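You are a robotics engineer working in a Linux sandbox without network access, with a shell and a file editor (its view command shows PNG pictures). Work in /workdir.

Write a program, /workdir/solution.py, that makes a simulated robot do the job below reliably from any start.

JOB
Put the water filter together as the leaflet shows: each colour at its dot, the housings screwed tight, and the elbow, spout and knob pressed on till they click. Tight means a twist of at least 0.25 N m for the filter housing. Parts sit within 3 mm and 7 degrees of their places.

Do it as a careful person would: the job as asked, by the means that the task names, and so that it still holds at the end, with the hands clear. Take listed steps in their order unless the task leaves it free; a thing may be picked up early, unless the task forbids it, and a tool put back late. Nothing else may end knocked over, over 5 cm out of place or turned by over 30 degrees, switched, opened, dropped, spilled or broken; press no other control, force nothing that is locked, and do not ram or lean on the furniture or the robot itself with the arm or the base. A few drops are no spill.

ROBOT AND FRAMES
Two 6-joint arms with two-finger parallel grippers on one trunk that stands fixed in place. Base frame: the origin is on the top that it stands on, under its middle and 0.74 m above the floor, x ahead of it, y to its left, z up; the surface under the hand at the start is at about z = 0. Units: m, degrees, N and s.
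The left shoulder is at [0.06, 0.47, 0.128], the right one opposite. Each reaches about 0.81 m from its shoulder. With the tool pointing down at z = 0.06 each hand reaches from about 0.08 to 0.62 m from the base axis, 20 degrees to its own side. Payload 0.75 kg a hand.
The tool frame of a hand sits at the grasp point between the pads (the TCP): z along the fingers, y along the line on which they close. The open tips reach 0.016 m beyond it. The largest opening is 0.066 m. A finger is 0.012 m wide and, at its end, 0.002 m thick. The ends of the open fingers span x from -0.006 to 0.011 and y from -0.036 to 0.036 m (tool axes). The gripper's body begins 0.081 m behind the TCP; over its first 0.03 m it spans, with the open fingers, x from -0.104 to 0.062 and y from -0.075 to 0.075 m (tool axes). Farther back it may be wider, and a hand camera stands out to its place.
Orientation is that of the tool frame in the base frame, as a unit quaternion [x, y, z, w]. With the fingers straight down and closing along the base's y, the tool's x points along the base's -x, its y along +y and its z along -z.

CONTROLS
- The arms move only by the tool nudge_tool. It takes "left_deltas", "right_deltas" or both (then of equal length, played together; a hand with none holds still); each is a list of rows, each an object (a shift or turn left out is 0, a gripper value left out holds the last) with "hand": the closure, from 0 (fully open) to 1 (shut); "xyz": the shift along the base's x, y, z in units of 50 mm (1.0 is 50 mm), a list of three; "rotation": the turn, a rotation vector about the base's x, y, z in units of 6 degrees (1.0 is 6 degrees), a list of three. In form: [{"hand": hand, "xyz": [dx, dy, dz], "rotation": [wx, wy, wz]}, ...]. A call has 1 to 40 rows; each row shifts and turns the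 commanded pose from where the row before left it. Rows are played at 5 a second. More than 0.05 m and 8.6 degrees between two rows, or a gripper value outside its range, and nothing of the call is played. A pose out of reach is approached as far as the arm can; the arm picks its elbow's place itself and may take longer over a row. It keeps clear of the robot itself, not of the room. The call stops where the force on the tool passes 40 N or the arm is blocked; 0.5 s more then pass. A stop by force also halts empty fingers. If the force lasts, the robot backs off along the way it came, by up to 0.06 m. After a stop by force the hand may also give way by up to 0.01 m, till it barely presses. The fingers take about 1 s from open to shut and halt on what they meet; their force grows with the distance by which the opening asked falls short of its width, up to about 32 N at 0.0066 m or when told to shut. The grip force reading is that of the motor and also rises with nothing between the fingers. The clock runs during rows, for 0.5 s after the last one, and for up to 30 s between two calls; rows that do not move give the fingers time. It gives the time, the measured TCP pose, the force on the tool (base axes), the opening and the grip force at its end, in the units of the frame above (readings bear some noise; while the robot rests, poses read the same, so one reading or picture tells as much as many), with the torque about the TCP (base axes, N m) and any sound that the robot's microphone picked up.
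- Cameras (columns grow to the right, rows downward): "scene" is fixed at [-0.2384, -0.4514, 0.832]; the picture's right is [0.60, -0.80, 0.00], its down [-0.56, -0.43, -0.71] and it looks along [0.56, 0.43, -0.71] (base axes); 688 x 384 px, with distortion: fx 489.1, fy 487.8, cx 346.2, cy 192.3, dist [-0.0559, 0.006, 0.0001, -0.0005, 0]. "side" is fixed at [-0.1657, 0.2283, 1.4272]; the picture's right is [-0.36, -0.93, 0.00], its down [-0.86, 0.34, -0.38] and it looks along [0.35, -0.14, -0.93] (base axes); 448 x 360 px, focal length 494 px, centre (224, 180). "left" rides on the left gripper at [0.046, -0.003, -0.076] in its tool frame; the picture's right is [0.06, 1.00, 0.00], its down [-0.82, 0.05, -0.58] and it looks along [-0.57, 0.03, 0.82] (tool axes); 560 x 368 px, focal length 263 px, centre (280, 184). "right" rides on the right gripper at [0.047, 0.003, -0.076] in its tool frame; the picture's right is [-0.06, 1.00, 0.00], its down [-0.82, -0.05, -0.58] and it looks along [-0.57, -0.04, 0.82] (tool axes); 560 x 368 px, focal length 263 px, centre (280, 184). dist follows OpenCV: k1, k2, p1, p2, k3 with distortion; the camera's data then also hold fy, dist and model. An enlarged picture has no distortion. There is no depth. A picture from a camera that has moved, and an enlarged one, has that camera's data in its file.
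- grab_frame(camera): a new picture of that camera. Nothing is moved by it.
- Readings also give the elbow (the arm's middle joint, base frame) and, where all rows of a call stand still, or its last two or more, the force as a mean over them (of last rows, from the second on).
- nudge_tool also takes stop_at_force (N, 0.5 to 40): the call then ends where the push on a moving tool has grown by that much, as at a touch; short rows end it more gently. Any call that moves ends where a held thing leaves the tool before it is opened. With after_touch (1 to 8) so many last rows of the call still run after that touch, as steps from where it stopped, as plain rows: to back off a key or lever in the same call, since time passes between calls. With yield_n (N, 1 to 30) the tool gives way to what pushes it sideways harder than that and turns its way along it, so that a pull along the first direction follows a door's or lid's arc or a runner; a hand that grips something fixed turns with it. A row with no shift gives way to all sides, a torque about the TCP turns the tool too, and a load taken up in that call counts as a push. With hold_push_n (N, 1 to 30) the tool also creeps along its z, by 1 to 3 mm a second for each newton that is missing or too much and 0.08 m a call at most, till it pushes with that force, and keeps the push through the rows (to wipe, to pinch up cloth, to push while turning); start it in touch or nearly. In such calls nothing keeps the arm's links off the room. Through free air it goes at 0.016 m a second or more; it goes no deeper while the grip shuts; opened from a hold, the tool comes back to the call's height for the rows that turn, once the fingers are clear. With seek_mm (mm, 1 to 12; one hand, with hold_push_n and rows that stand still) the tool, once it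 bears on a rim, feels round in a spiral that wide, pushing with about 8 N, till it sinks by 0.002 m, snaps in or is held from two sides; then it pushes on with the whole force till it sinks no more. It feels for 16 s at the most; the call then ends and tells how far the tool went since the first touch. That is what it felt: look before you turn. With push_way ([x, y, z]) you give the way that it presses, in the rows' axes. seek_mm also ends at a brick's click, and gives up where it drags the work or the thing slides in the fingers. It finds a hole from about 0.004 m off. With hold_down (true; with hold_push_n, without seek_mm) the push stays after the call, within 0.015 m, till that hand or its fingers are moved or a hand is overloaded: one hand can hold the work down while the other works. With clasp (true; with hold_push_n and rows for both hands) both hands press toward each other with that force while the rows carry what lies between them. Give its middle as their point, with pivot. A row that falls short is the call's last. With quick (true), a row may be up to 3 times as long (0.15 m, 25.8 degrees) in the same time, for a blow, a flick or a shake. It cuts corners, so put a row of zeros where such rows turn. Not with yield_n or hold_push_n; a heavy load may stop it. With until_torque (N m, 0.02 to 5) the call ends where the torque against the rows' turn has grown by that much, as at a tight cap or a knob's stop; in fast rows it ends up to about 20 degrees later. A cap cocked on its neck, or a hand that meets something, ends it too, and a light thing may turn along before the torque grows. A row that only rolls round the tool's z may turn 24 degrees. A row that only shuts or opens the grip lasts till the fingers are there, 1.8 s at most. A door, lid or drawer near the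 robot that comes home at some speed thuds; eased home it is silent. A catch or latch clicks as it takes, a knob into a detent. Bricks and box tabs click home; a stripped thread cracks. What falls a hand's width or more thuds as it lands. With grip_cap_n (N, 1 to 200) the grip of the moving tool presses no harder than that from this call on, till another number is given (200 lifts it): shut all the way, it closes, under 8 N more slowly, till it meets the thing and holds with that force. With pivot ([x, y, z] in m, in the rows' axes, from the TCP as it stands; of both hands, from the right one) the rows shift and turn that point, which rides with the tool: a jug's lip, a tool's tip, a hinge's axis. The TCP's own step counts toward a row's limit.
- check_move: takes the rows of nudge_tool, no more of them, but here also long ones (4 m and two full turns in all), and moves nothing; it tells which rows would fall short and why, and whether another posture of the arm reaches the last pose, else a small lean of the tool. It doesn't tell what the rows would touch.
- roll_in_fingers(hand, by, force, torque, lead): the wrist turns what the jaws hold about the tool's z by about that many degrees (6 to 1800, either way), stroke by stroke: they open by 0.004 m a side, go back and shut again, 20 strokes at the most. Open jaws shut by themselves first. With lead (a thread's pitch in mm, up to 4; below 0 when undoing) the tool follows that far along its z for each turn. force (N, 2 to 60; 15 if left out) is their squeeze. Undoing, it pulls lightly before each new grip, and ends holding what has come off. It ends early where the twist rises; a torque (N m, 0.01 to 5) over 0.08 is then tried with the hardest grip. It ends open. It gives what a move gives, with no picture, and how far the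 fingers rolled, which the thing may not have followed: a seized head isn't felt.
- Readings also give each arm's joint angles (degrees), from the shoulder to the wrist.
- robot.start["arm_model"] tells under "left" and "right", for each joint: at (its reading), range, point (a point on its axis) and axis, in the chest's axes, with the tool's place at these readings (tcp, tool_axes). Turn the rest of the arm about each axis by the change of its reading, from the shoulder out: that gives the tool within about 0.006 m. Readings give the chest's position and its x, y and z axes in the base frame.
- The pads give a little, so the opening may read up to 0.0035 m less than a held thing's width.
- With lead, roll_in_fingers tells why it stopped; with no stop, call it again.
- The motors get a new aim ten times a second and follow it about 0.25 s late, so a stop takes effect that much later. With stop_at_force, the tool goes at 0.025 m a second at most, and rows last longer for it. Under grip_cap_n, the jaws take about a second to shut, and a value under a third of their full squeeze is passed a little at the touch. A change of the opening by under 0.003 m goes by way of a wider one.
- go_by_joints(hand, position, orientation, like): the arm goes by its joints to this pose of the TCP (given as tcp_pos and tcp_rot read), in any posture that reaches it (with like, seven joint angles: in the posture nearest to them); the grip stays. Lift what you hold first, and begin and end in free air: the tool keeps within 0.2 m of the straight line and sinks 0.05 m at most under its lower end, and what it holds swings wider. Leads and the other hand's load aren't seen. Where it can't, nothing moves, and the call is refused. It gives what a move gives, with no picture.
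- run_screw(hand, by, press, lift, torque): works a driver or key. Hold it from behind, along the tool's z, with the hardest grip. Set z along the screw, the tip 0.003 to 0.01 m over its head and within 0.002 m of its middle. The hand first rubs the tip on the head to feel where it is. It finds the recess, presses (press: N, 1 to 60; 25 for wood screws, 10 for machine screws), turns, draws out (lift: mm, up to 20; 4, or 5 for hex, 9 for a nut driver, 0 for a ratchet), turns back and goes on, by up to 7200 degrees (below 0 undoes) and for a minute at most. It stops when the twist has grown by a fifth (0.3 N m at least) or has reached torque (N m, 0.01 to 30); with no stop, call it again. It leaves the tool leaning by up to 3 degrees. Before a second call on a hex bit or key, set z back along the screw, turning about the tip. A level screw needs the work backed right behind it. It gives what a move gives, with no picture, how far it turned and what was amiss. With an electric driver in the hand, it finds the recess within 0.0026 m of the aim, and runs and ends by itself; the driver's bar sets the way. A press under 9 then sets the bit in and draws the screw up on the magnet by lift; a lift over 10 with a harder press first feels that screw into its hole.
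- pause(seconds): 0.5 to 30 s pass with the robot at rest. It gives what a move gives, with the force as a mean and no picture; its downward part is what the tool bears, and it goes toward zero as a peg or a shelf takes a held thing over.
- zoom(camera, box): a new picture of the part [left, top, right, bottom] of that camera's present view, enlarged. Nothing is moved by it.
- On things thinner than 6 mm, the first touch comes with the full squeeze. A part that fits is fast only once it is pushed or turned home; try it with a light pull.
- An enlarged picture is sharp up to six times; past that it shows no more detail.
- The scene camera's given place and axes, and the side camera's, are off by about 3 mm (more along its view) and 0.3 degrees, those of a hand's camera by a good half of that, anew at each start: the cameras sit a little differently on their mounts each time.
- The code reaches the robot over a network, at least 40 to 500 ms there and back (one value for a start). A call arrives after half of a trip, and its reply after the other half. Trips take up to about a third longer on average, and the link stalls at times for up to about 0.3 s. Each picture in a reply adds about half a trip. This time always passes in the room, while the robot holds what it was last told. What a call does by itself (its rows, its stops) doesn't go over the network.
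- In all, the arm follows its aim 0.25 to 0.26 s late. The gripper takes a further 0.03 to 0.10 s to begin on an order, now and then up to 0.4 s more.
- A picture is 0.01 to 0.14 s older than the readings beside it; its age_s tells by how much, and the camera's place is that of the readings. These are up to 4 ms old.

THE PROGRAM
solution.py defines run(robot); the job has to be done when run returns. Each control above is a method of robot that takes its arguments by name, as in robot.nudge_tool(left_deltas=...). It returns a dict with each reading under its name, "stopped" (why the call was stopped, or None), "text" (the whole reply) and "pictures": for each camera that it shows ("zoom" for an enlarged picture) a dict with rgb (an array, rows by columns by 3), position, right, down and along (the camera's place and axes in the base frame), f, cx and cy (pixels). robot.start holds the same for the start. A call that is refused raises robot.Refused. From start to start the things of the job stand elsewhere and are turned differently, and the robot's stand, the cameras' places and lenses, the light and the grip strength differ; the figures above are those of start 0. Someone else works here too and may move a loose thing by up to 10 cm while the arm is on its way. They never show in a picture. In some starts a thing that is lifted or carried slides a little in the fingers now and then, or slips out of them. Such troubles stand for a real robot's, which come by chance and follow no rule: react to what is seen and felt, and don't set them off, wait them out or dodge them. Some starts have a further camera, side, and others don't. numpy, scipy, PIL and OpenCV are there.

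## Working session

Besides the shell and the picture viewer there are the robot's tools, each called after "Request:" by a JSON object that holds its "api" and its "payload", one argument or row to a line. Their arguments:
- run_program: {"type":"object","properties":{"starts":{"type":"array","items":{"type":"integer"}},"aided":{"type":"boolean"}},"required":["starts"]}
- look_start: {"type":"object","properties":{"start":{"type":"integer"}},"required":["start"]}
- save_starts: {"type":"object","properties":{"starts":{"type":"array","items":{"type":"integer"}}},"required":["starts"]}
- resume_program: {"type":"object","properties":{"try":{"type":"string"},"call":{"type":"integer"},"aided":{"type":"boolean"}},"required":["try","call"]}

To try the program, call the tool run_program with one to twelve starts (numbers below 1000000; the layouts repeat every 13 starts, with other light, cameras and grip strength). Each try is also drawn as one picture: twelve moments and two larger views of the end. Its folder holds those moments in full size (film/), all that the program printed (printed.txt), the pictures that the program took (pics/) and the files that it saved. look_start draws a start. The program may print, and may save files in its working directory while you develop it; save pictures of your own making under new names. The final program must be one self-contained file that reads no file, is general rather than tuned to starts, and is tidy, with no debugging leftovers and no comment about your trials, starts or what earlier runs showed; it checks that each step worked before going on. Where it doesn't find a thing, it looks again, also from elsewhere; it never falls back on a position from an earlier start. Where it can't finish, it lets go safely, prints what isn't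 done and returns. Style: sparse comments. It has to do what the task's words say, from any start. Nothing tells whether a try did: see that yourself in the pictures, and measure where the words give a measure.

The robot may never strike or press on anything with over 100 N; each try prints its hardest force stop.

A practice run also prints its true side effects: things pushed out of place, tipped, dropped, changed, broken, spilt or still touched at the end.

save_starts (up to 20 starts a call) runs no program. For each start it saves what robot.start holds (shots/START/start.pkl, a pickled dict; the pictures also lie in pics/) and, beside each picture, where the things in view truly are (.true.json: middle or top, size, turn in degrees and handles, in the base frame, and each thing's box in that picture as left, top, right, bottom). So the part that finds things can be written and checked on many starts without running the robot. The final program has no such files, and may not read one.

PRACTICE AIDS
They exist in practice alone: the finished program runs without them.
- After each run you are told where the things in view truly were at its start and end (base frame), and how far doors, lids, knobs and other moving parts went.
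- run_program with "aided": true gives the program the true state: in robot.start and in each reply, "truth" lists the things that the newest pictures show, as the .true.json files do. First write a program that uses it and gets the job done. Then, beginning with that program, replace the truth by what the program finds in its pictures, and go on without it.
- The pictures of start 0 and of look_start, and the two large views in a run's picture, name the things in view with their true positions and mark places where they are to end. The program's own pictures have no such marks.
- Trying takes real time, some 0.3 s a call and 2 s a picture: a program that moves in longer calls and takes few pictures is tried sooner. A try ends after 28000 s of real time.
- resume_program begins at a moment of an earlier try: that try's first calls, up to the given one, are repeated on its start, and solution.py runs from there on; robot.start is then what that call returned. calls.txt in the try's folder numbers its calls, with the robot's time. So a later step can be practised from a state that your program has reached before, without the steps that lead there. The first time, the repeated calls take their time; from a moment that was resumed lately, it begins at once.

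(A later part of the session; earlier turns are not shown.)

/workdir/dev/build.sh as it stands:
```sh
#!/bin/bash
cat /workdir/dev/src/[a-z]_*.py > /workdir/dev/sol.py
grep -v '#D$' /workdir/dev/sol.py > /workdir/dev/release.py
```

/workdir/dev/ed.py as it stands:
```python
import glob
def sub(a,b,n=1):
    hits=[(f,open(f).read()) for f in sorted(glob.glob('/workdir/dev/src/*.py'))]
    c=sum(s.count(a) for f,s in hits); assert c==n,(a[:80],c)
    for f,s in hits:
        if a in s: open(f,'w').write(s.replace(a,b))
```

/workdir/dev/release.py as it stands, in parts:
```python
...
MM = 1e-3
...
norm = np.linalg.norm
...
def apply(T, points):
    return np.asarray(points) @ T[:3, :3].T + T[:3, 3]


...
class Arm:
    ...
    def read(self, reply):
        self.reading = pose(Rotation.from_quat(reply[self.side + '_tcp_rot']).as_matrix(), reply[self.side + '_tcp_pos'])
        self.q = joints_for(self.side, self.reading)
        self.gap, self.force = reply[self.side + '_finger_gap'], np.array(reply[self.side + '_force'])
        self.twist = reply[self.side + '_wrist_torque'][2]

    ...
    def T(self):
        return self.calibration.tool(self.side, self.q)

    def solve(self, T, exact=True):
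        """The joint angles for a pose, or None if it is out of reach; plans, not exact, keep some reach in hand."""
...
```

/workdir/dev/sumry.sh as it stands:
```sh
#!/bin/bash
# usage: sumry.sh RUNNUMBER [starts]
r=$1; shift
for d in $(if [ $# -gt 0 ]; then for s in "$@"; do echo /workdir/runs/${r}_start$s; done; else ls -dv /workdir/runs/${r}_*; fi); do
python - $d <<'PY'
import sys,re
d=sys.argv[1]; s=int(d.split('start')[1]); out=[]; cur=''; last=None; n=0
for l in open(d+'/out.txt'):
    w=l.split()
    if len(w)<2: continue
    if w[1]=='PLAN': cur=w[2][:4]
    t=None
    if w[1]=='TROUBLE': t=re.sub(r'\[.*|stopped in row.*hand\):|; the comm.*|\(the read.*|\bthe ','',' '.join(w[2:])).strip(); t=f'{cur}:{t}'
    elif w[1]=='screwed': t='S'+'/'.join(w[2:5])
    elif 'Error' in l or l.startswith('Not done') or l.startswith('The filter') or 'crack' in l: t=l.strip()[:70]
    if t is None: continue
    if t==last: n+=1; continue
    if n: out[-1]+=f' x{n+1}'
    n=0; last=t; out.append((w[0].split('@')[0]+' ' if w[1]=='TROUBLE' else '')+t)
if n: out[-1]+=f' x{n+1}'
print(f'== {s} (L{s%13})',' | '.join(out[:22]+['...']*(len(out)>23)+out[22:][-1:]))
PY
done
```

```bash
cd /workdir/dev; ./sumry.sh 039; tail -qn1 ../runs/039_*/out.txt
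```

```text
== 26 (L0) 342 wash:washer does not go in | S0.58/0/-4.00 | S0.47/0/5.00 | S0.41/0/-1.00 | The filter is put together.
== 27 (L1) S0.36/0/5.00 | S0.59/0/-4.00 | S0.53/0/3.00 | The filter is put together.
== 28 (L2) 382 mine:left arm was stopped:  held thing left tool | S0.35/0/5.00 | S0.53/0/5.00 | S0.51/0/-18.00 | The filter is put together.
== 29 (L3) 413 sedi:sediment cartridge is not where it was | S0.66/0/-0.00 | S0.42/0/-4.00 | S0.43/0/8.00 | The filter is put together.
== 30 (L4) S0.53/0/0.00 | S0.65/0/0.00 | S0.43/0/1.00 | 1010 elbo:elbow does not click | The filter is put together.
== 31 (L5) 151 seal:seal is not where it was | S0.39/0/10.00 | S0.47/0/-26.00 | S0.38/0/-17.00 | The filter is put together.
== 32 (L6) S0.61/0/3.00 | S0.60/0/-13.00 | S0.40/0/-13.00 | The filter is put together.
== 33 (L7) 299 sedi:sediment cartridge is not where it was | S0.55/0/-13.00 | S0.38/0/5.00 | S0.55/0/4.00 | 957 chec:right arm was stopped:  force on tool passed its limit at 49 N | The filter is put together.
== 34 (L8) S0.49/0/5.00 | S0.37/0/-8.00 | S0.38/0/8.00 | 1092 spou:spout is not where it was | The filter is put together.
== 35 (L9) S0.53/0/5.00 | S0.54/0/5.00 | S0.53/0/-1.00 | 1284 knob:knob does not click | 1306 knob:knob is not where it was | The filter is put together.
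== 36 (L10) S0.37/0/10.00 | S0.36/0/1.00 | S0.36/0/5.00 | The filter is put together.
== 37 (L11) S0.48/0/5.00 | S0.39/0/5.00 | S0.40/0/4.00 | The filter is put together.
The filter is put together.
The filter is put together.
The filter is put together.
The filter is put together.
The filter is put together.
The filter is put together.
The filter is put together.
The filter is put together.
The filter is put together.
The filter is put together.
The filter is put together.
The filter is put together.
```

```bash
cd /workdir/dev; ls ../runs/039_start26 ../runs/039_start26/film; cat mont.py; cat ../runs/039_start26/printed.txt | head
```

```text
../runs/039_start26:
calls.txt
ck
film
film.png
fits
notes.pkl
out.txt
pics
printed.txt
rec.pkl
solution.py

../runs/039_start26/film:
00_0s.png
01_43s.png
02_78s.png
03_162s.png
04_289s.png
05_448s.png
06_618s.png
07_851s.png
08_1052s.png
09_1295s.png
10_1513s.png
11_1796s.png
import sys,cv2,numpy as np,os
def mont(files,cols=3,w=None,out='/workdir/pics/t.png',labels=None):
    ims=[cv2.imread(f) if isinstance(f,str) else f for f in files]
    w=w or ims[0].shape[1]; h=int(ims[0].shape[0]*w/ims[0].shape[1]); o=[]
    for k,(f,i) in enumerate(zip(files,ims)):
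        s=min(w/i.shape[1],h/i.shape[0]); i=cv2.resize(i,None,fx=s,fy=s,interpolation=cv2.INTER_AREA if s<1 else cv2.INTER_CUBIC)[:h,:w]
        c=np.zeros((h,w,3),np.uint8); c[:i.shape[0],:i.shape[1]]=i
        t=labels[k] if labels else (os.path.basename(f)[:-4] if isinstance(f,str) else '')
        cv2.putText(c,t,(3,13),0,0.45,(0,0,0),3); cv2.putText(c,t,(3,13),0,0.45,(0,255,255),1); o.append(c)
    while len(o)%cols: o.append(o[0]*0)
    cv2.imwrite(out,np.vstack([np.hstack(o[i:i+cols]) for i in range(0,len(o),cols)]))
if __name__=='__main__': mont(sys.argv[3:],int(sys.argv[1]),int(sys.argv[2]))
None cpu 139
```

View /workdir/runs/039_start35/film.png

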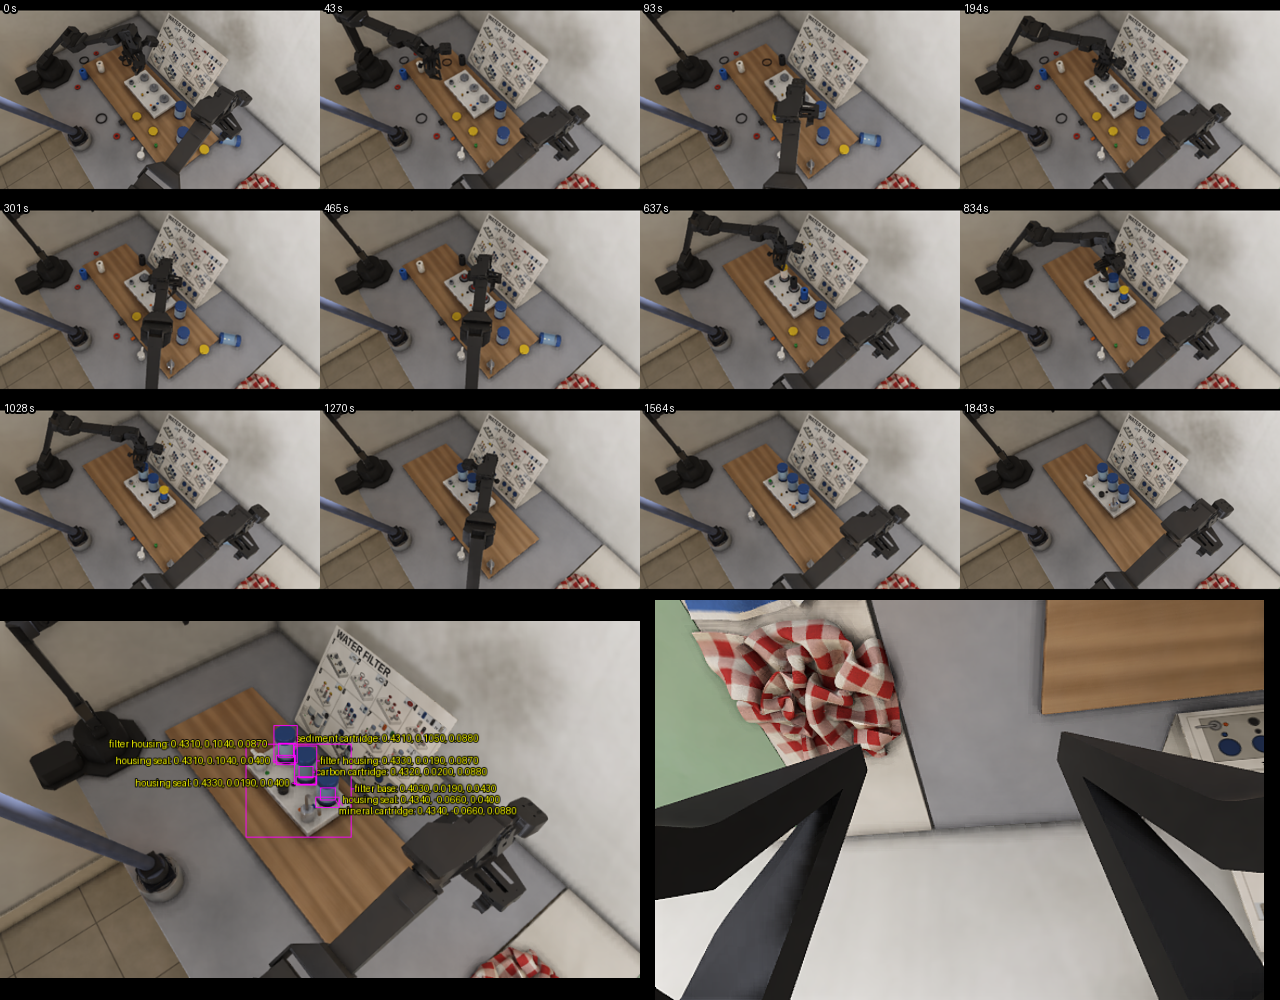

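```bash
cd /workdir/runs; for d in 039_*; do echo "$d snaps $(grep -c 'HEARD.*snap' $d/out.txt) thud $(grep -c 'HEARD.*thud' $d/out.txt) $(grep 'seated \(elbow\|spout\|knob\)' $d/out.txt | cut -d' ' -f3- | tr '\n' ' ')"; done; cat 039_*/out.txt | grep HEARD | cut -d' ' -f3- | sort | uniq -c
```

```text
039_start26 snaps 3 thud 0 elbow 0.57 [-0.2,0.2,-0.4] [0.262,0.092,-1.368] spout 0.78 [0.7,0.8,-2.5] [0.215,-0.357,0.254] knob 0.56 [-0.9,-0.,-0.9] [-0.6,4.,-0.2] 
039_start27 snaps 3 thud 0 elbow 0.62 [-0.5,0.2,1.1] [0.421,0.163,0.952] spout 0.78 [1.6,1.6,-2.3] [1.09,-1.011,0.314] knob 0.56 [-1.2,-0.2,-1.] [-1.6,3.9,0.6] 
039_start28 snaps 3 thud 0 elbow 0.59 [0.,0.6,0.] [0.84,-0.807,-1.328] spout 0.80 [0.4,0.1,-2.1] [0.,-0.1,-0.2] knob 0.56 [-1.4,0.2,-1.8] [0.8,4.5,0.] 
039_start29 snaps 3 thud 0 elbow 0.63 [-1.,0.5,1.7] [0.327,0.512,0.627] spout 0.82 [-0.3,-0.4,-0.6] [-0.2,0.4,3.4] knob 0.62 [-1.2,0.4,-1.5] [0.,4.1,0.] 
039_start30 snaps 3 thud 0 elbow 0.61 [-0.8,-0.2,-0.8] [0.2,0.2,-2.7] spout 0.73 [-0.5,-0.3,-1.7] [-0.2,0.5,0.3] knob 0.67 [-0.2,0.,-1.] [-0.6,0.6,0.] 
039_start31 snaps 3 thud 0 elbow 0.62 [-0.4,0.1,-0.5] [0.2,0.1,-1.7] spout 0.77 [1.1,0.8,-2.4] [0.44,-0.578,0.183] knob 0.57 [-1.4,1.1,-2.] [2.1,4.3,-0.8] 
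039_start32 snaps 3 thud 0 elbow 0.58 [-0.6,0.2,-0.3] [0.6,0.5,2.3] spout 0.61 [0.1,0.,-0.8] [-0.5,0.8,-0.4] knob 0.62 [-1.3,0.3,-1.4] [-1.,4.2,-0.] 
039_start33 snaps 3 thud 0 elbow 0.62 [-0.7,-0.3,-0.6] [0.3,0.1,-3.5] spout 0.81 [1.3,1.5,-2.5] [0.622,-0.513,-0.526] knob 0.56 [-0.7,-0.,-1.4] [-1.7,2.1,0.] 
039_start34 snaps 3 thud 0 elbow 0.61 [-0.7,-0.3,-0.6] [0.2,0.,-0.6] spout 0.52 [-0.4,-0.2,-0.8] [0.63,0.408,0.88] knob 0.55 [-1.,0.2,-1.5] [-0.3,3.7,-0.4] 
039_start35 snaps 3 thud 0 elbow 0.60 [-0.3,0.1,-0.5] [0.1,0.1,-2.5] spout 0.82 [1.3,0.9,-1.9] [0.436,-0.914,-0.362] knob 0.57 [-0.9,0.5,-1.5] [0.1,3.2,-0.2] 
039_start36 snaps 3 thud 0 elbow 0.57 [-0.7,0.,0.5] [0.75,0.663,0.661] spout 0.79 [1.5,0.7,-2.] [0.469,-0.862,-1.068] knob 0.51 [0.214,-0.885,-1.255] [-4.6,-1.,-0.8] 
039_start37 snaps 3 thud 0 elbow 0.62 [-0.6,-0.,-0.6] [0.2,0.1,-3.1] spout 0.78 [1.,0.9,-2.5] [0.728,-0.559,0.138] knob 0.61 [-1.1,0.3,-1.4] [0.2,4.,-0.4] 
     36 snap
```

```bash
cd /workdir/runs; w(){ awk -F'@' -v a=$2 -v b=$3 '$1+0>=a && $1+0<=b' 039_start$1/out.txt | grep -v "$4" | cut -c1-150; echo; }; w 26 300 345 ' trim \|  low '; w 30 975 1012 ' trim '; w 33 935 960 ' trim '; w 35 1255 1310 ' trim \|  low '
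```

```text
303@402[34] held washer 0.83 [-1.,0.2,1.2] [-0.6,0.4,0.1]
303@402[35] base 0.55 4.18 [0.2,-0.1,-0.6] [0.406,0.018,-1.569]
311@411 enter 2.75 [0.2,0.5,21.8] 1.26 [-3.8,5.6,8.6]
313@411[36] held washer 0.87 [-0.1,-0.,0.1] [-0.,1.1,-0.]
316@413[37] held washer 0.81 [0.,0.,-0.1] [-0.,0.3,-0.]
316@413[38] base 0.51 4.64 [0.1,-0.,-0.5] [0.406,0.017,-1.569]
327@427 enter 2.59 [0.5,0.2,21.6] 0.61 [-4.2,6.2,8.5]
329@427[39] held washer 0.91 [-0.7,-0.,0.9] [0.6,8.1,-1.8]
332@429[40] held washer 0.87 [-0.1,0.,0.1] [0.1,0.5,-0.]
332@429[41] base 0.49 0.90 [0.,-0.,-0.2] [0.406,0.018,-1.57]
339@439 enter 3.55 [0.7,-0.,22.6] 0.49 [-4.9,5.8,8.7]
341@439[42] held washer 0.89 [-0.2,-0.,0.1] [0.5,4.5,-1.]
342@441 TROUBLE the washer does not go in [437.7,17.6,88.6,28.7] [379.8,-457.5,285.1,66.2]

977@1330[171] sight elbow 0.71 [0.3,-3.5,-1.2] z 11.68 tilt 0.67
980@1332[172] sight elbow 0.67 [-0.2,-0.3,-0.2] z 11.44 tilt 0.75
982@1335   low [0.2,-0.5,-1.2] [0.3,-0.1,1.3]
983@1336 grip -1.24 [0.254,-0.384,-1.241] [0.3,-0.4,-1.7] gap 31.70 33.00
987@1344[173] held elbow 0.52 [0.322,0.022,0.219] [0.,-0.1,-0.]
987@1344[174] base 0.45 11.66 [0.902,-0.059,0.539] [0.363,0.012,-1.554]
989@1347   low [-0.4,-1.7,-5.2] [-1.5,-4.4,-0.9]
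996@1355   low [0.1,-0.5,7.1] [0.3,0.3,0.5]
997@1356   low [0.1,-0.9,0.4] [-0.3,-2.3,0.6]
997@1356 enter 0.40 [0.1,-0.9,12.6] 0.86 [-0.3,-2.3,0.6]
999@1356[175] held elbow 0.55 [0.1,-0.,-0.1] [-0.1,-0.2,0.1]
1000@1357   low [0.8,0.8,8.3] [-1.3,0.1,1.2]
1001@1358   low [-0.3,-0.4,-0.2] [-2.,-7.5,0.7]
1002@1359 press [0.1,0.1,3.9] [-0.7,-0.1,2.2]
1003@1360 press [0.2,0.2,3.5] [-1.5,-5.,2.3]
1004@1360 press [0.2,0.4,3.3] [-2.2,-2.9,4.8]
1005@1361 press [0.,0.8,2.5] [-3.7,-10.6,8.1]
1006@1362 press [0.,0.9,2.2] [-5.1,-7.8,8.5]
1007@1363 press [0.1,1.,2.] [-4.6,-7.1,11.5]
1008@1364 press [0.1,0.9,1.8] [-5.9,-10.9,13.7]
1009@1365 press [0.313,1.448,1.245] [-5.6,-12.1,14.8]
1010@1366 press [0.4,1.8,0.8] [-5.6,-11.4,16.4]
1010@1366 TROUBLE the elbow does not click [383.5,462.2,285.5,28.6] [320.9,114.2,53.2,31.7]

935@1232   low [1.6,-1.,-0.4] [-2.4,1.1,-1.2]
935@1232 enter -0.37 [1.6,-1.,4.6] 1.88 [-2.4,1.1,-1.2]
937@1232[157] held flow limiter 0.69 [0.1,0.,-0.1] [0.364,-0.335,0.056]
938@1233   low [1.8,-1.1,2.5] [-2.2,0.4,-0.4]
939@1234   low [2.,-1.5,0.] [-0.9,1.,1.3]
939@1234 down -1.47 [-0.9,1.,1.3]
942@1236[158] base 0.57 2.34 [-0.3,0.,0.4] [0.4,0.1,-1.7]
943@1236[159] seated flow limiter 0.82 [-0.,-0.,-1.1] [-0.8,1.,-0.]
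943@1236 DONE flow limiter
943@1236 PLAN check valve [100.,-42.] right False 2.09 42.16 44.00 [153.3,-221.6,8.]
948@1249[160] sight check valve 0.91 [1.3,-3.3,-3.8] z 3.58 tilt 91.63
951@1250[161] sight check valve 0.90 [0.419,-0.472,-0.407] z 3.17 tilt 90.88
954@1253   low [0.,1.1,3.1] [-1.4,-1.6,1.]
955@1254   low [-0.1,1.7,2.5] [-8.2,-14.3,21.3]
957@1257 TROUBLE the right arm was stopped: stopped in row 1 (right hand): the force on the tool passed its limit at 49 N (the readings are from after

1256@1680[203] held knob 0.36 [1.206,-0.177,-0.552] [-0.2,2.1,0.2]
1259@1683[204] held knob 0.39 [-0.1,0.3,-0.1] [1.2,3.4,-1.5]
1259@1683[205] base 0.61 6.48 [-0.2,0.3,-0.4] [0.402,0.022,-1.551]
1271@1696 enter -1.33 [0.2,-1.8,8.2] 2.79 [0.,2.1,7.4]
1273@1696[206] held knob 0.49 [4.6,0.5,1.2] [-2.3,11.5,6.2]
1276@1700 press [3.7,-5.6,8.4] [-3.7,7.8,14.8]
1277@1701 press [4.5,-6.3,8.] [-2.2,6.4,15.3]
1278@1702 press [5.1,-7.,7.9] [-4.2,7.4,17.6]
1279@1703 press [5.7,-7.6,7.7] [-2.8,7.3,18.]
1280@1704 press [6.3,-8.5,7.] [-3.5,6.2,18.6]
1281@1705 press [7.2,-9.9,4.5] [-1.3,4.6,18.5]
1282@1706 press [7.4,-10.4,4.] [-1.9,4.8,19.9]
1283@1707 press [8.3,-10.8,-0.9] [2.1,0.1,15.8]
1284@1708 press [8.2,-11.1,-2.6] [-2.6,4.4,18.7]
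1284@1708 TROUBLE the knob does not click [363.2,12.4,40.9,26.5] [389.,-471.8,284.1,47.5]
1288@1716[207] held knob 0.29 [-5.9,-0.1,3.6] [-0.2,-32.2,0.8]
1302@1735 PLAN knob [0.,-42.] left True 0.20 8.00 8.00 [262.5,223.3,22.]
1306@1739[208] sight knob 0.18 [14.4,4.9,-0.6] z 11.37 tilt 0.06
1306@1739 TROUBLE the knob is not where it was [259.3,228.4,65.2,41.5] [385.9,-472.,314.6,65.9]
```

```bash
cd /workdir/runs; python - <<'EOF'
import glob,re,numpy as np
vec=lambda s:np.array([float(x) for x in s.strip('[]').split(',')])
rows=[]
for d in sorted(glob.glob('03[679]_*')):
    cur=None;P=[]
    for l in open(d+'/out.txt'):
        w=l.split()
        if len(w)<2: continue
        if w[1]=='PLAN': cur=w[2][:3]+w[4 if w[2] in('elbow','spout','knob') else 2][0]; P=[]
        if w[1]=='press': P.append(np.r_[vec(w[2]),vec(w[3])])
        if w[1] in('DONE','TROUBLE') and P:
            P=np.array(P); rows.append((cur,len(P),round(P[:,5].max()),round(np.linalg.norm(P[:,:2],axis=1).max()),w[1][0])); P=[]
for k in('elb','spo','kno'): print(k,' '.join(f'{r[0][3]}{r[1]}/{r[2]}N/{r[3]}'+'!'*(r[4]=='T') for r in rows if r[0][:3]==k))
# lower: force growth
G=[]
for d in sorted(glob.glob('039_*')):
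    seq=[];lastn=-5
    for l in open(d+'/out.txt'):
        w=l.split()
        if len(w)<2: continue
        if w[1]=='PLAN': cur=w[2][:4]
        if w[1]=='low': seq.append((vec(w[2])[2],vec(w[3])[2]))
        elif seq: G.append((d[-2:],w[0].split('@')[0],cur,w[1],np.array(seq))); seq=[]
F=np.array([g[4][:,1].max() for g in G]); print(len(G),np.percentile(F,[50,90,99,100]))
for g in sorted(G,key=lambda g:-g[4][:,1].max())[:14]: print(*g[:4],' '.join(f'{a:.1f}:{b:.0f}' for a,b in g[4]))
EOF
awk -F'@' '$1+0>=1010 && $1+0<=1070' 039_start30/out.txt | grep -v ' trim \|  low ' | cut -c1-130
```

```text
elb l2/5N/3 r3/6N/1 r2/3N/1 l2/8N/3 l2/4N/1 l2/9N/4 l2/6N/2 r2/5N/2 l1/3N/4 r3/11N/1 l2/4N/1 r9/16N/2! l1/4N/3 l2/3N/2 l2/6N/2 l2/5N/3 l1/2N/1 l1/2N/3 l2/4N/1 l2/6N/2
spo r3/4N/1 r3/5N/2 r3/6N/1 r3/6N/2 r3/6N/1 l2/5N/1 r3/6N/3 r2/4N/1 r3/5N/2 r2/3N/1 r2/3N/1 r3/5N/1 r3/6N/1 r3/6N/1 r3/5N/1 r2/3N/1 l2/2N/1 r2/3N/0 r2/3N/0 r2/5N/1 r2/3N/2
kno l2/2N/1 l3/3N/1 l3/6N/1 l3/7N/1 l3/8N/1 l1/4N/3 l2/2N/1 r3/4N/3 l6/17N/2 l2/3N/1 l2/3N/1 l2/4N/0 l4/5N/8 l2/3N/0 l3/9N/0 l2/3N/1 l2/3N/1 l9/20N/14! l2/4N/5 r2/4N/1 l2/4N/0
1156 [ 1.1  8.5 14.4 27.3]
31 ck hous c810 2.4:1 1.4:12 1.3:19 1.2:25 0.8:27
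33 ck wash c264 5.8:14 5.8:22
33 Trouble: chec the 3.1:1 2.5:21
27 ck wash c274 3.2:9 3.2:14 3.1:17
27 526 cap down 3.4:8 2.9:13 1.9:12 1.8:17
35 ck knob c1344 3.8:1 1.9:7 1.9:12 1.0:16
35 ck chec c1114 1.4:6 1.4:7 1.3:11 1.3:15
36 ck hous c794 2.5:0 1.2:8 1.2:10 1.1:14 1.1:15
33 117 seal down 5.4:2 1.8:5 1.5:9 1.4:10 1.3:13 1.3:15
29 184 seal down 2.2:2 2.0:6 1.8:11 1.9:13 1.7:15
36 200 seal down 6.3:1 1.8:4 1.6:8 1.5:7 1.6:10 1.4:15
28 110 seal down 5.3:1 1.9:5 1.8:5 1.6:8 1.5:12 1.5:14
30 350 sedi down 11.0:1 6.2:1 2.9:4 2.8:7 2.8:11 2.8:14
34 113 seal down 3.0:2 2.9:5 2.7:10 2.6:14
1010@1366 press [0.4,1.8,0.8] [-5.6,-11.4,16.4]
1010@1366 TROUBLE the elbow does not click [383.5,462.2,285.5,28.6] [320.9,114.2,53.2,31.7]
1018@1377[176] held elbow 0.61 [-0.3,-0.,0.2] [-0.3,4.8,0.5]
1031@1395[177] base 0.68 5.73 [-0.2,0.7,0.5] [0.361,0.013,-1.556]
1032@1395[178] seated flow limiter 0.34 [-0.,-0.3,-1.5] [-0.1,0.8,-0.]
1032@1395 DONE flow limiter
1036@1401[179] base 0.66 2.90 [-0.3,-0.2,0.4] [0.361,0.013,-1.558]
1037@1401[180] seated check valve 0.31 [-0.4,-0.5,-0.3] [-1.6,-0.8,-0.]
1037@1401 DONE check valve
1037@1401 PLAN elbow [-100.,-42.] left True 0.52 8.00 8.00 [219.3,41.,31.]
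1042@1409[181] sight elbow 0.75 [-0.6,1.6,-0.1] z 11.91 tilt 0.19
1045@1411[182] sight elbow 0.65 [0.1,-0.,-0.2] z 11.73 tilt 0.20
1050@1417 grip 0.75 [1.372,-0.99,0.753] [1.059,-1.274,0.547] gap 31.70 33.30
1054@1421[183] held elbow 0.65 [-0.1,0.2,0.4] [0.277,-0.161,-0.102]
1054@1421[184] base 0.60 1.59 [0.,0.1,0.2] [0.361,0.013,-1.554]
1065@1432 enter -2.33 [-0.5,0.6,9.9] 1.13 [0.7,0.8,0.9]
1067@1432[185] held elbow 0.53 [-2.5,0.1,1.9] [0.2,2.8,1.6]
```

```bash
cd /workdir/dev; sed -n 1,22p src/a_geom.py; cat src/d_view.py src/g_find.py; for d in ../runs/039_*; do ls $d/pics | grep -c side; done | tr '\n' ' '
```

```text
"""Assembles the water filter: finds each part, fits a model to its edges, and sets it in its place."""
import contextlib
import functools
import itertools

import cv2
import numpy as np
from scipy.spatial.transform import Rotation

cv2.setNumThreads(1)

MM = 1e-3
DEG = np.pi / 180
UP = np.array([0.0, 0.0, 1.0])
norm = np.linalg.norm


class Trouble(Exception):
    """A step did not go as it should."""


# ---------------------------------------------------------------- geometry
# ---------------------------------------------------------------- pictures and edge fitting

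def tint(rgb):
    light = np.log(rgb + 10)
    return light - light.mean(-1, keepdims=True)


def likeness(rgb, colour, shades=(-0.3, 0.25)):
    """0 to 1: how well rgb passes for the colour, within that range of log brightness; 1 for an unknown colour."""
    colour = np.asarray(colour, np.float32)
    light = np.log((rgb.max(-1) + 8) / (colour.max(-1) + 8))
    shade = np.clip(light, *shades)
    r, g, b = np.moveaxis(np.log(rgb + 10), -1, 0)
    r0, g0, b0 = np.moveaxis(np.log(colour * np.exp(shade)[..., None] + 10), -1, 0)
    u, v = r0 - g0 + 1e-3, b0 - g0
    du, dv, size = r - g - u, b - g - v, np.hypot(u, v)
    deep, hue = (du * u + dv * v) / size, (du * v - dv * u) / size
    like = np.exp(-0.5 * ((deep / (0.13 + 0.14 * size)) ** 2 + (hue / (0.13 + 0.06 * size)) ** 2 + ((light - shade) / 0.22) ** 2))
    return np.nan_to_num(like, nan=1.0)


def evidence(rgb, colour):
    """0 to 1 for each pixel: its likeness to the colour, or without one, how sharp a line it lies on."""
    if colour.max() < 50:
        return np.clip((78 - rgb.max(2)) / 30, 0, 1)
    if np.isnan(colour[0]):
        light = np.log(cv2.GaussianBlur(rgb.max(2), (0, 0), 0.8) + 10)
        return np.clip(np.abs(light - cv2.GaussianBlur(light, (0, 0), 2)) / 0.06 - 0.3, 0, 1)
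    return likeness(rgb, colour, (-0.1, 0.5) if colour.min() > 150 else (-0.6, 0.2))


class View:
    """A picture without distortion, with the pixels that the robot hides and the camera's corrected pose."""

    def __init__(self, picture, camera, calibration, mount=None):
        rgb = np.asarray(picture['rgb'])
        self.f, self.centre = picture['f'], np.array([picture['cx'], picture['cy']]) - 0.5
        if 'dist' in picture:
            def matrix(fy):
                return np.array([[self.f, 0, self.centre[0]], [0, fy, self.centre[1]], [0, 0, 1]])
            rgb = cv2.undistort(rgb, matrix(picture.get('fy', self.f)), np.array(picture['dist'], float), None, matrix(self.f))
        self.rgb, self.gain = np.ascontiguousarray(rgb), np.ones(3, np.float32)
        self.size = np.array(rgb.shape[1::-1])
        self.hidden, self.maps, self.shadowy = np.zeros(rgb.shape[:2], np.uint8), {}, False
        u, _, v = np.linalg.svd(np.array([picture['right'], picture['down'], picture['along']]).T)
        self.given = pose(u @ v, picture['position'])
        self.camera, self.calibration, self.mount = camera, calibration, mount
        self.q = None if mount is None else joints_for(camera, self.given @ inv(mount))
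        self.refresh()

    def pose_for(self, x):
        given = self.given if self.q is None else self.calibration.tool(self.camera, self.q, x) @ self.mount
        return given @ exp_pose(x[self.calibration.camera[self.camera]])

    def refresh(self):
        self.T = self.pose_for(self.calibration.x)
        self.origin = self.T[:3, 3]

    def project(self, points):
        p = (points - self.origin) @ self.T[:3, :3]
        return p[..., :2] / np.maximum(p[..., 2:], 1e-3) * self.f + self.centre, p[..., 2]

    def rays(self, uv):
        return np.concatenate([(uv - self.centre) / self.f, np.ones(uv.shape[:-1] + (1,))], -1) @ self.T[:3, :3].T

    def on_level(self, uv, z):
        rays = self.rays(uv)
        return self.origin + rays * (z - self.origin[2]) / np.minimum(rays[..., 2:], -1e-3)

    def shift_for(self, spot, pixels):
        """The least shift of the spot, rather level than upright, that moves it by so much in the picture."""
        J = (self.project(spot + MM * np.eye(3))[0] - self.project(spot)[0]).T / MM
        spread = J.T * [[1], [1], [0.1]]
        return spread @ np.linalg.solve(J @ spread, pixels)

    def sample(self, uv):
        uv = uv.astype(np.float32)
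        flat = uv.reshape(len(uv), -1, 2)
        rgb = cv2.remap(self.rgb, flat, None, cv2.INTER_LINEAR, borderMode=cv2.BORDER_REPLICATE)
        return rgb.reshape(uv.shape[:-1] + (3,)) * self.gain

    def shows(self, uv):
        inside = ((uv > 3) & (uv < self.size - 4)).all(-1)
        at = np.clip(uv, 0, self.size - 1).astype(int)
        return inside & (self.hidden[at[..., 1], at[..., 0]] == 0)

    def hide_balls(self, balls):
        uv, depth = self.project(balls[:, :3])
        for spot, z, r in zip(uv, depth, balls[:, 3]):
            if z > 1.5 * r and np.abs(spot).max() < 1e4:
                cv2.circle(self.hidden, tuple(spot.astype(int).tolist()), int((1.15 * r + 0.004) * self.f / z), 1, -1)

    def hide_fingers(self, gap):
        tool = self.calibration.tool(self.camera, self.q)
        for hull, sign in itertools.product(FINGER_HULLS, (1, -1)):
            uv, _ = self.project(apply(tool, (hull + [0, gap / 2, 0]) * [1, sign, 1]))
            cv2.fillConvexPoly(self.hidden, cv2.convexHull(uv.astype(np.int32)), 1)

    def covered(self, things, colour=None):
        """1 where the robot or a known thing is; given a colour, the base counts only where it might pass for that."""
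        mask = self.hidden.copy()
        for thing in things:
            uv, depth = self.project(apply(thing.T, thing.shape.hull))
            if thing.kind == 'board' or depth.max() < 0.03 or (depth.min() < 0.01 and thing.kind != 'leaflet'):
                continue
            margin = int(min(0.006 * self.f / depth.max(), 12)) + 2
            if thing.kind == 'base' and colour is not None:
                uv = np.mgrid[1:self.size[1]:3, 1:self.size[0]:3][::-1].transpose(1, 2, 0).astype(float)
                _, rgb, which = cast([thing], self.origin, self.rays(uv).reshape(-1, 3))
                rgb = np.nan_to_num(rgb).reshape(*uv.shape[:2], 3).astype(np.float32)
                alike = ((evidence(rgb, colour) > 0.2) | (rgb.max(2) == 0)) & (which.reshape(uv.shape[:2]) == 0)
                mask |= cv2.dilate(cv2.resize(alike.astype(np.uint8), tuple(self.size.tolist())), np.ones((margin, margin), np.uint8))
            else:
                hull = cv2.convexHull(np.clip(uv, -2e4, 2e4).astype(np.int32))
                cv2.fillConvexPoly(mask, hull, 1)
                cv2.polylines(mask, [hull], True, 1, margin)
        return mask

    def evidence(self, colour):
        key = str(colour)
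        if key not in self.maps:
            step = 2 if colour.max() > 50 else 1
            small = cv2.resize(self.rgb, None, fx=1 / step, fy=1 / step, interpolation=cv2.INTER_AREA) * self.gain
            self.maps[key] = cv2.resize((255 * evidence(small, colour)).astype(np.uint8), tuple(self.size.tolist()))
        return self.maps[key] / np.float32(255)

    def balance(self, things):
        """Takes out colour cast and exposure, by the table, the board and the base's plate."""
        uv = np.mgrid[6:self.size[0]:14, 6:self.size[1]:14].reshape(2, -1).T.astype(float)
        uv = uv[self.shows(uv)]
        rays = self.rays(uv)
        depth, colour, which = cast(things, self.origin, rays)
        spot = self.origin + rays * np.minimum(depth, 9)[:, None]
        flat = (spot[:, 0] > 0) & (spot[:, 0] < 0.56) & (np.abs(spot[:, 1]) < 0.55) & (spot[:, 2] < 0.0125)
        self.gain[:] = 1
        seen = self.sample(uv) + 1
        known = flat | (norm(colour - PLATE, axis=1) < 1)
        for _ in range(2 * (known.sum() > 12)):
            warm = seen[flat, 0] * self.gain[0] > 1.42 * seen[flat, 2] * self.gain[2]
            colour[flat] = np.where(warm[:, None], WOOD, TABLE)
            ratio = np.log(colour[known] / seen[known])
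            light = ratio.mean(1, keepdims=True)
            self.gain[:] = np.exp(np.median(ratio - light, 0) + np.percentile(light, 40))


class Edges:
    """The edge points that a thing should show in a view, each with the colours to its two sides."""

    def __init__(self, view, thing, others):
        self.view, self.twist_shows = view, thing.shape.box is not None or len(thing.shape.tube) > 0
        points, tangents = thing.shape.outline(apply(inv(thing.T), view.origin))
        uv, depth = view.project(apply(thing.T, points))
        way = unit(view.project(apply(thing.T, points + 1e-4 * tangents))[0] - uv)
        normal = np.c_[way[:, 1], -way[:, 0]]
        self.scale = view.f / max(np.median(depth), 0.03)
        keep = (depth > 0.03) & view.shows(uv) & view.shows(uv + 3 * normal) & view.shows(uv - 3 * normal)
        points, uv, depth, normal = points[keep], uv[keep], depth[keep], normal[keep]
        step = max(1.0, self.scale * 0.4 * MM)
        rays = view.rays(uv + np.array([-0.3, 0.3, -2, 2])[:, None, None] * step * normal).reshape(-1, 3)
        t, colour, which = cast([thing] + others, view.origin, rays)
        t, colour, own = t.reshape(4, -1), colour.reshape(4, -1, 3), which.reshape(4, -1) == 0
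        contrast = colour[1] - colour[0]
        rim = own[0] != own[1]
        fold = own[0] & own[1] & ((norm(contrast, axis=1) > 30) | (np.isnan(colour[0, :, 0]) != np.isnan(colour[1, :, 0])))
        fold &= ~(norm(colour[3] - colour[2] - contrast, axis=1) > 0.45 * norm(contrast, axis=1))
        keep = (rim | fold) & (np.abs(np.minimum(t[0], t[1]) - depth) < 0.006)
        keep &= ~(rim & (norm(contrast, axis=1) < 12) & (colour[0].max(1) < 60))
        self.points, self.uv, self.normal, self.rim = points[keep], uv[keep], normal[keep], rim[keep]
        self.colours, self.own = colour[2:, keep].astype(np.float32), own[2:, keep]
        self.gain, self.shades, self.shaded = 1.0, (-0.6, 0.35), len(self) > 7 and (view.shadowy or np.median(depth) < 0.17)
        if self.shaded:  # in a corner, or by the hand itself
            seen = view.sample(self.uv + np.array([-3, 3])[:, None, None] * step * self.normal).max(-1)
            expected = np.nan_to_num(self.colours.max(-1), nan=100)
            self.gain, self.shades = np.clip(np.percentile(expected, 75) / (np.percentile(seen, 75) + 1), 1, 2), (-0.9, 0.35)

    def __len__(self):
        return len(self.points)

    def match(self, a, b, rows=slice(None)):
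        """0 to 1: how well the colours a and b, seen to the two sides, suit each edge."""
        expected, own, a, b = self.colours[:, rows, None], self.own[:, rows, None], a * self.gain, b * self.gain
        want, got = expected[1] - expected[0], b - a
        strong, size = norm(want, axis=-1), norm(got, axis=-1)
        same_way = np.clip((want * got).sum(-1) / (strong * size + 1), 0, 1) ** 2
        score = np.minimum(1, size / np.clip(np.nan_to_num(0.4 * strong), 14, 36)) * np.where(strong > 50, same_way, 1)
        for seen, colour, mine in zip((a, b), expected, own):
            least = np.where(mine, 0.05, 0.6)
            score = score * (least + (1 - least) * np.sqrt(likeness(seen, colour, self.shades)))
        if self.shaded:
            (a, b), (a0, b0) = tint(np.array([a, b])), tint(expected)
            right = [np.where(mine, (norm(c0, axis=-1) > 0.45) * np.clip(((c * unit(c0)).sum(-1) - 0.6 * norm(c, axis=-1)) / 0.08, 0, 1), 1)
                     for c, c0, mine in zip((a, b), (a0, b0), own)]
            change = ((b - a) * unit(b0 - a0)).sum(-1) / (0.35 * norm(b0 - a0, axis=-1) + 0.05)
            change = np.where(norm(b0 - a0, axis=-1) > 0.4, change, size / 30 * own.all(0))
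            score = np.fmax(score, np.clip(change, 0, 1) * right[0] * right[1])
        return score

    def best_shift(self, reach):
        """The shift in the picture, within reach (m), under which the edges match best."""
        step = max(1.5, reach * self.scale / 8)
        span = np.arange(-8, 9) * min(step, reach * self.scale / 8)
        shifts = np.stack(np.meshgrid(span, span), -1).reshape(-1, 2)
        rows = slice(None, None, len(self) // 70 + 1)
        uv, across = self.uv[rows, None] + shifts, self.normal[rows, None] * step
        scores = self.match(self.view.sample(uv - across), self.view.sample(uv + across), rows).mean(0)
        return shifts[scores.argmax()], scores.max()

    def search(self, T, shift, reach):
        """Looks across each edge for the best match within reach (px)."""
        self.uv = self.view.project(apply(T, self.points))[0] + shift
        step = max(1.0, reach / 9, 0.25 * MM * self.scale)
        count = int(np.ceil(reach / step))
        offsets = np.arange(-count - 2, count + 3) * step
        seen = self.view.sample(self.uv[:, None] + offsets[:, None] * self.normal[:, None])
        slope = norm(seen[:, 3:-1] - seen[:, 1:-3], axis=-1)
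        score = self.match(seen[:, :-4], seen[:, 4:]) * np.minimum(1, 0.3 + slope / (norm(seen[:, 4:] - seen[:, :-4], axis=-1) + 1))
        score[:, 1:-1] *= (slope[:, 1:-1] >= slope[:, :-2]) & (slope[:, 1:-1] > slope[:, 2:])
        offsets, rows = offsets[2:-2], np.arange(len(self))
        i = 1 + (score * np.exp(-0.7 * (offsets / reach) ** 2))[:, 1:-1].argmax(1)
        a, b, c = slope[rows, i - 1], slope[rows, i], slope[rows, i + 1]
        found = offsets[i] + step * np.clip(0.5 * (a - c) / (a - 2 * b + c - 1e-6), -0.6, 0.6)
        self.target = (self.uv * self.normal).sum(1) + found
        self.weight = score[rows, i] * (score[rows, i] > 0.15)

    def linearise(self, T, pivot):
        """Misses (px), and their change with a shift of T and a turn about the pivot, in T's own axes."""
        uv, depth = self.view.project(apply(T, self.points))
        pull = np.c_[self.normal * self.view.f, -((uv - self.view.centre) * self.normal).sum(1)] / depth[:, None]
        pull = pull @ self.view.T[:3, :3].T @ T[:3, :3]
        return self.target - (uv * self.normal).sum(1), np.c_[pull, np.cross(self.points - pivot, pull) * [1, 1, self.twist_shows]]


FREE = np.array([0.03, 0.03, 0.03, 0.3, 0.3, 0.3])
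LEVEL = np.array([0.03, 0.03, 0.0005, 0.003, 0.003, 0.3])


def fit(thing, views, others, reach, spread=FREE, anchor=None, axes=np.eye(3), doubt=1e-6, hunt=0.0, make=Edges):
    """Moves the thing, by up to reach, onto its edges in the views; sets its score and returns the information
    about its pose. It may stray from the anchor by spread, along and about the axes; each view by doubt."""
    pivot = thing.shape.middle
    anchor = (thing.T if anchor is None else anchor) @ pose(None, pivot)
    turn = np.kron(np.eye(2), axes.T @ thing.T[:3, :3])
    prior = turn.T @ np.diag(1 / np.asarray(spread) ** 2) @ turn
    info, thing.score, thing.edges = np.zeros((6, 6)), 0.0, []
    offsets = {view: np.zeros(2) for view in views}
    for stage, share in enumerate((1, 0.7, 0.4, 0.2, 0)):
        if stage in (0, 2, 4):
            sets = [e for e in (make(view, thing, others) for view in views) if len(e) > 7]
        if not sets:
            return info
        for e in sets:
            if hunt and stage == 0:
                offsets[e.view] = e.best_shift(hunt)[0]
            e.blur = max(1.0, 0.45 * MM * e.scale)
            e.reach = max(reach * share * e.scale, 2 + e.blur)
            e.search(thing.T, offsets[e.view], e.reach)
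        for _ in range(3):
            info, pull, links = np.zeros((6, 6)), np.zeros(6), []
            for e in sets:
                miss, J = e.linearise(thing.T, pivot)
                e.miss = miss - e.normal @ offsets[e.view]
                weight = e.weight / (1 + (e.miss / (0.3 * e.reach)) ** 2) ** 2 / (0.3 * e.reach) ** 2
                rows = np.c_[J, miss, e.normal]
                sums = (rows.T * weight) @ rows
                links.append(np.linalg.solve(sums[7:, 7:] + np.eye(2) / (doubt * e.scale) ** 2, sums[7:, :7]))
                sums = sums[:6, :7] - sums[:6, 7:] @ links[-1]
                info, pull = info + sums[:, :6], pull + sums[:, 6]
            middle = thing.T @ pose(None, pivot)
            step = np.linalg.solve(info + prior, pull + prior @ log_pose(inv(middle) @ anchor))
            thing.T = middle @ exp_pose(step) @ pose(None, -pivot)
            for e, link in zip(sets, links):
                offsets[e.view] = link[:, 6] - link[:, :6] @ step
    for e in sets:
        e.hits = (e.weight * np.exp(-0.5 * (e.miss / e.blur) ** 2)).sum()
    thing.edges, thing.score = sets, sum(e.hits for e in sets) / (sum(map(len, sets)) + 5 * len(views))
    return info


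class FingerEdges(Edges):
    """The outline of the open fingers' ends, in the tool's frame."""

    def __init__(self, view, tool, others):
        corners = np.array([(17.3, 9.8, -20), (7.2, 0.3, 16), (-2.2, 0, 16), (-14.7, 3.2, -20)]) * MM + [0, tool.gap / 2 + 0.5 * MM, 0]
        points, normals = [], []
        for sign in (1, -1):
            ends = corners * [1, sign, 1]
            uv = view.project(apply(tool.T, ends))[0]
            for i, count in enumerate((14, 10, 14)):
                way = unit(uv[i + 1] - uv[i])
                normal = np.array([way[1], -way[0]])
                points.append(along(ends[i], ends[i + 1], count + 2)[1:-1])
                normals.append(np.tile(normal * np.sign(normal @ (uv[i] - uv.mean(0))), (count, 1)))
        self.view, self.points, self.normal, self.scale = view, np.vstack(points), np.vstack(normals), view.f / 0.1
        self.twist_shows = True

    def match(self, a, b, rows=slice(None)):
        return np.clip((b.max(-1) - a.max(-1) - 15) / 35, 0, 1) * (a.max(-1) < 75)


# ---------------------------------------------------------------- finding things

def find_board(views):
    cell = 0.005
    grid = np.moveaxis(np.mgrid[-0.1:0.9:cell, -0.7:0.7:cell, BOARD.height:BOARD.height:1j][..., 0], 0, -1)
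    votes = np.zeros(grid.shape[:2], np.float32)
    for view in views:
        uv, _ = view.project(grid)
        votes += view.shows(uv) * (likeness(view.sample(uv), WOOD) - 0.25)
    votes[(grid[..., 0] < 0) | (np.abs(grid[..., 1]) > 0.58)] = -0.25
    options = []
    for yaw in np.arange(-30, 31, 2) * DEG:
        local = np.moveaxis(np.mgrid[-0.45:0.4501:cell, -0.45:0.4501:cell], 0, -1) @ rot_z(yaw)[:2, :2]
        sums = cv2.filter2D(votes, -1, (np.abs(local) < BOARD.box[:2]).all(-1).astype(np.float32), borderType=cv2.BORDER_CONSTANT)
        options.append((sums.max(), yaw, grid[np.unravel_index(sums.argmax(), sums.shape)]))
    _, yaw, spot = max(options, key=lambda o: o[0])
    board = Thing('board', pose(rot_z(yaw), spot * [1, 1, 0]))
    fit(board, views, [], 0.015, LEVEL)
    return board


def find_leaflet(views, board):
    """The leaflet leans back behind the board."""
    options = []
    for y, yaw in itertools.product((-0.08, -0.04, 0, 0.04, 0.08), (-8, 0, 8)):
        T = board.T @ pose(rot_z(yaw * DEG), (0.175, y, 0)) @ pose(rot_y(-60 * DEG)) @ pose(None, (LEAFLET.box[0], 0, 0))
        options.append(Thing('leaflet', T))
        fit(options[-1], views, [board], 0.025, LEVEL)
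    return max(options, key=lambda t: t.score)


def blobs(view, colour, level, smallest, largest, shades=(-0.6, 0.3)):
    """Patches of a colour whose area (m2), if they are at that level, is within bounds: their pixels."""
    mask = (likeness(cv2.blur(view.rgb, (3, 3)) * view.gain, colour, shades) > 0.4) & (view.hidden == 0)
    count, labels, stats, centres = cv2.connectedComponentsWithStats(mask.astype(np.uint8))
    spots = view.on_level(centres, level)
    area = stats[:, 4] * (view.project(spots)[1] / view.f) ** 2
    good = (area > smallest) & (area < largest) & (stats[:, 4] > 5) & (np.abs(spots[:, :2] - [0.33, 0]) < [0.42, 0.62]).all(1)
    for i in np.flatnonzero(good[1:]) + 1:
        x, y, w, h, _ = stats[i]
        yield np.argwhere(labels[y:y + h, x:x + w] == i)[:, ::-1] + np.array([x, y], float)


def find_base(views, others, shape):
    """Any two of its coloured dots tell where the base may be; its edges decide."""
    options = []
    level = BOARD.height + BASE.height
    for view in views:
        seen = [[view.on_level(b.mean(0), level) for b in blobs(view, dot[0], level, 1.5e-5, 3e-4)] for dot in DOTS[:3]]
        for i, j in ((0, 1), (0, 2), (1, 2)):
            a, b = (np.array([*DOTS[k][1:3], 0]) * MM for k in (i, j))
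            for p, q in itertools.product(seen[i], seen[j]):
                if abs(norm(q - p) - norm(b - a)) < 0.002 + 0.04 * norm(b - a):
                    R = rot_z(heading(q - p) - heading(b - a))
                    base = Thing('base', pose(R, ((p + q) / 2 - R @ (a + b) / 2) * [1, 1, 0] + UP * BOARD.height))
                    base.shape = shape
                    if not any(t.score > 0.5 and norm(t.T - base.T) < 0.1 for t in options):
                        fit(base, [view], others, 0.008, LEVEL * [1, 1, 6, 3, 3, 1])
                        options.append(base)
    return max([t for t in options if t.score > 0.4], key=lambda t: t.score * sum(map(len, t.edges)), default=None)


4 4 4 4 4 4 4 4 4 4 4 4 
```

```bash
cd /workdir/dev; cat > e.py <<'EOF'
from ed import sub
sub('''        idle = 0
        while True:
            miss = spot - apply(self.T, point)
            if miss[2] > -1 * MM or idle > patience:
''','''        idle, borne = 0, self.force[2]
        while True:
            miss = spot - apply(self.T, point)
            if miss[2] > -1 * MM or idle > patience or (idle > 1.5 * MM and self.force[2] > borne + 15):
''')
sub('''        for _ in range(9):
            if 'snap' in self.sounds:
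                return
''','''        for _ in range(11):
            if 'snap' in self.sounds or norm((apply(arm.T, foot) - T[:3, 3])[:2]) > 9 * MM:
                break
''')
sub('''        self.surprise = innovation @ np.linalg.solve(S, innovation)
        if self.surprise > gate:
''','''        self.surprise = innovation @ np.linalg.solve(S, innovation) #D
        if innovation @ np.linalg.solve(S, innovation) > gate:
''')
EOF
python e.py; ./build.sh; python - <<'EOF'
import ast,re,collections
src=open('release.py').read(); tree=ast.parse(src)
words=collections.Counter(re.findall(r'[A-Za-z_]\w*',src))
defs=[n.name for n in ast.walk(tree) if isinstance(n,(ast.FunctionDef,ast.ClassDef))]+[t.id for n in tree.body if isinstance(n,ast.Assign) for x in n.targets for t in ast.walk(x) if isinstance(t,ast.Name)]
print('unused',[d for d in defs if words[d]<2])
st={n.attr for n in ast.walk(tree) if isinstance(n,ast.Attribute) and isinstance(n.ctx,ast.Store)}; ld={n.attr for n in ast.walk(tree) if isinstance(n,ast.Attribute) and isinstance(n.ctx,ast.Load)}
print('attrs',st-ld)
for f in ast.walk(tree):
    if isinstance(f,ast.FunctionDef):
        S={n.id for n in ast.walk(f) if isinstance(n,ast.Name) and isinstance(n.ctx,ast.Store)}|{a.arg for a in f.args.args}; L={n.id for n in ast.walk(f) if isinstance(n,ast.Name) and isinstance(n.ctx,ast.Load)}
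        u=S-L-{'_','self'}
        if u: print(f.name,u)
print(max(map(len,src.split('\n'))), sum(len(l)>130 for l in src.split('\n')), len(src.split('\n')))
EOF
grep -n "options\b.*):$" release.py | head; grep -n "def grip\|\.grip(" release.py | grep -v "(0)\|OPEN)\|opening" ; cat t28.py; sed -n 1,60p ds.py
```

```text
unused ['wrap', '__len__', 'BOSSES']
attrs {'rim'}
blobs {'count'}
gripping {'shape'}
balance {'which'}
__init__ {'others'}
match {'rows'}
fill {'left'}
140 16 2274
856:    def play(self, rows, **options):
873:    def line(self, goal, step=0.02, **options):
880:    def sweep(self, poses, **options):
913:    def grip(self, gap, **options):
1204:                    if not any(t.score > 0.5 and norm(t.T - base.T) < 0.1 for t in options):
1350:def examine(options, views, things, doubt):
1622:            for cost, T in sorted(options, key=lambda o: o[0]):
913:    def grip(self, gap, **options):
1573:def gripping(shape, pitch, height):
1650:def grips_for(part, across=False):
# replay a survey with the present code; keeps the state before gather
import sys,os,harness,sol,pickle
os.makedirs('/tmp/replay',exist_ok=True); os.chdir('/tmp/replay')
j=sol.Job(harness.Rec(harness.Replay(sys.argv[1])))
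def g(views,*a,**k):
    j.robot=None; del j.gather; pickle.dump((j,views),open(f'/tmp/sv_{sys.argv[1]}.pkl','wb')); raise SystemExit
j.gather=g
j.survey()
from sol import *
import pickle, glob, json, time
from mont import mont
np.set_printoptions(suppress=True,linewidth=220,precision=3)
def dataset(s):
    rig,views=pickle.load(open(glob.glob(f'/workdir/runs/00[89]_start{s}/state.pkl')[0],'rb'))
    for t in rig.things(): t.shape=Thing(t.kind,t.T).shape
    for v in views: v.refresh()
    return rig,views
def truth(s):
    out={}
    for f in glob.glob(f'/workdir/shots/{s%13}/pics/*.true.json'):
        for t in json.load(open(f))['things']: out[tuple(t['centre'])]=t
    return list(out.values())
def show(v,things=(),k=1,box=None):
    im=np.clip(v.rgb*v.gain,0,255).astype(np.uint8)[:,:,::-1].copy()
    x0=y0=0
    if box is not None:
        x0,y0,x1,y1=[int(b) for b in box]; im=cv2.copyMakeBorder(im,400,400,400,400,cv2.BORDER_CONSTANT)[y0+400:y1+400,x0+400:x1+400]
    im=cv2.resize(im,None,fx=k,fy=k,interpolation=cv2.INTER_CUBIC)
    for t in things:
        for e in getattr(t,'edges',[]):
            if e.view is v:
                for u,w,m in zip(e.uv,e.weight,e.miss):
                    cv2.circle(im,tuple(((u-[x0,y0]+.5)*k-.5).round().astype(int).tolist()),1,(0,255,0) if w>.4 and abs(m)<e.blur*1.3 else (0,255,255) if w>0 and abs(m)<e.blur*1.3 else (0,0,255),-1)
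    return im
def crop(v,t,size=200,dots=True,grow=1.5):
    uv,z=v.project(t.centre); r=grow*t.shape.reach*v.f/z
    r=min(r,380); uv=np.clip(uv,0,v.size)
    return cv2.resize(show(v,[t] if dots else [],size/(2*r),(uv[0]-r,uv[1]-r,uv[0]+r,uv[1]+r)),(size,size))
```

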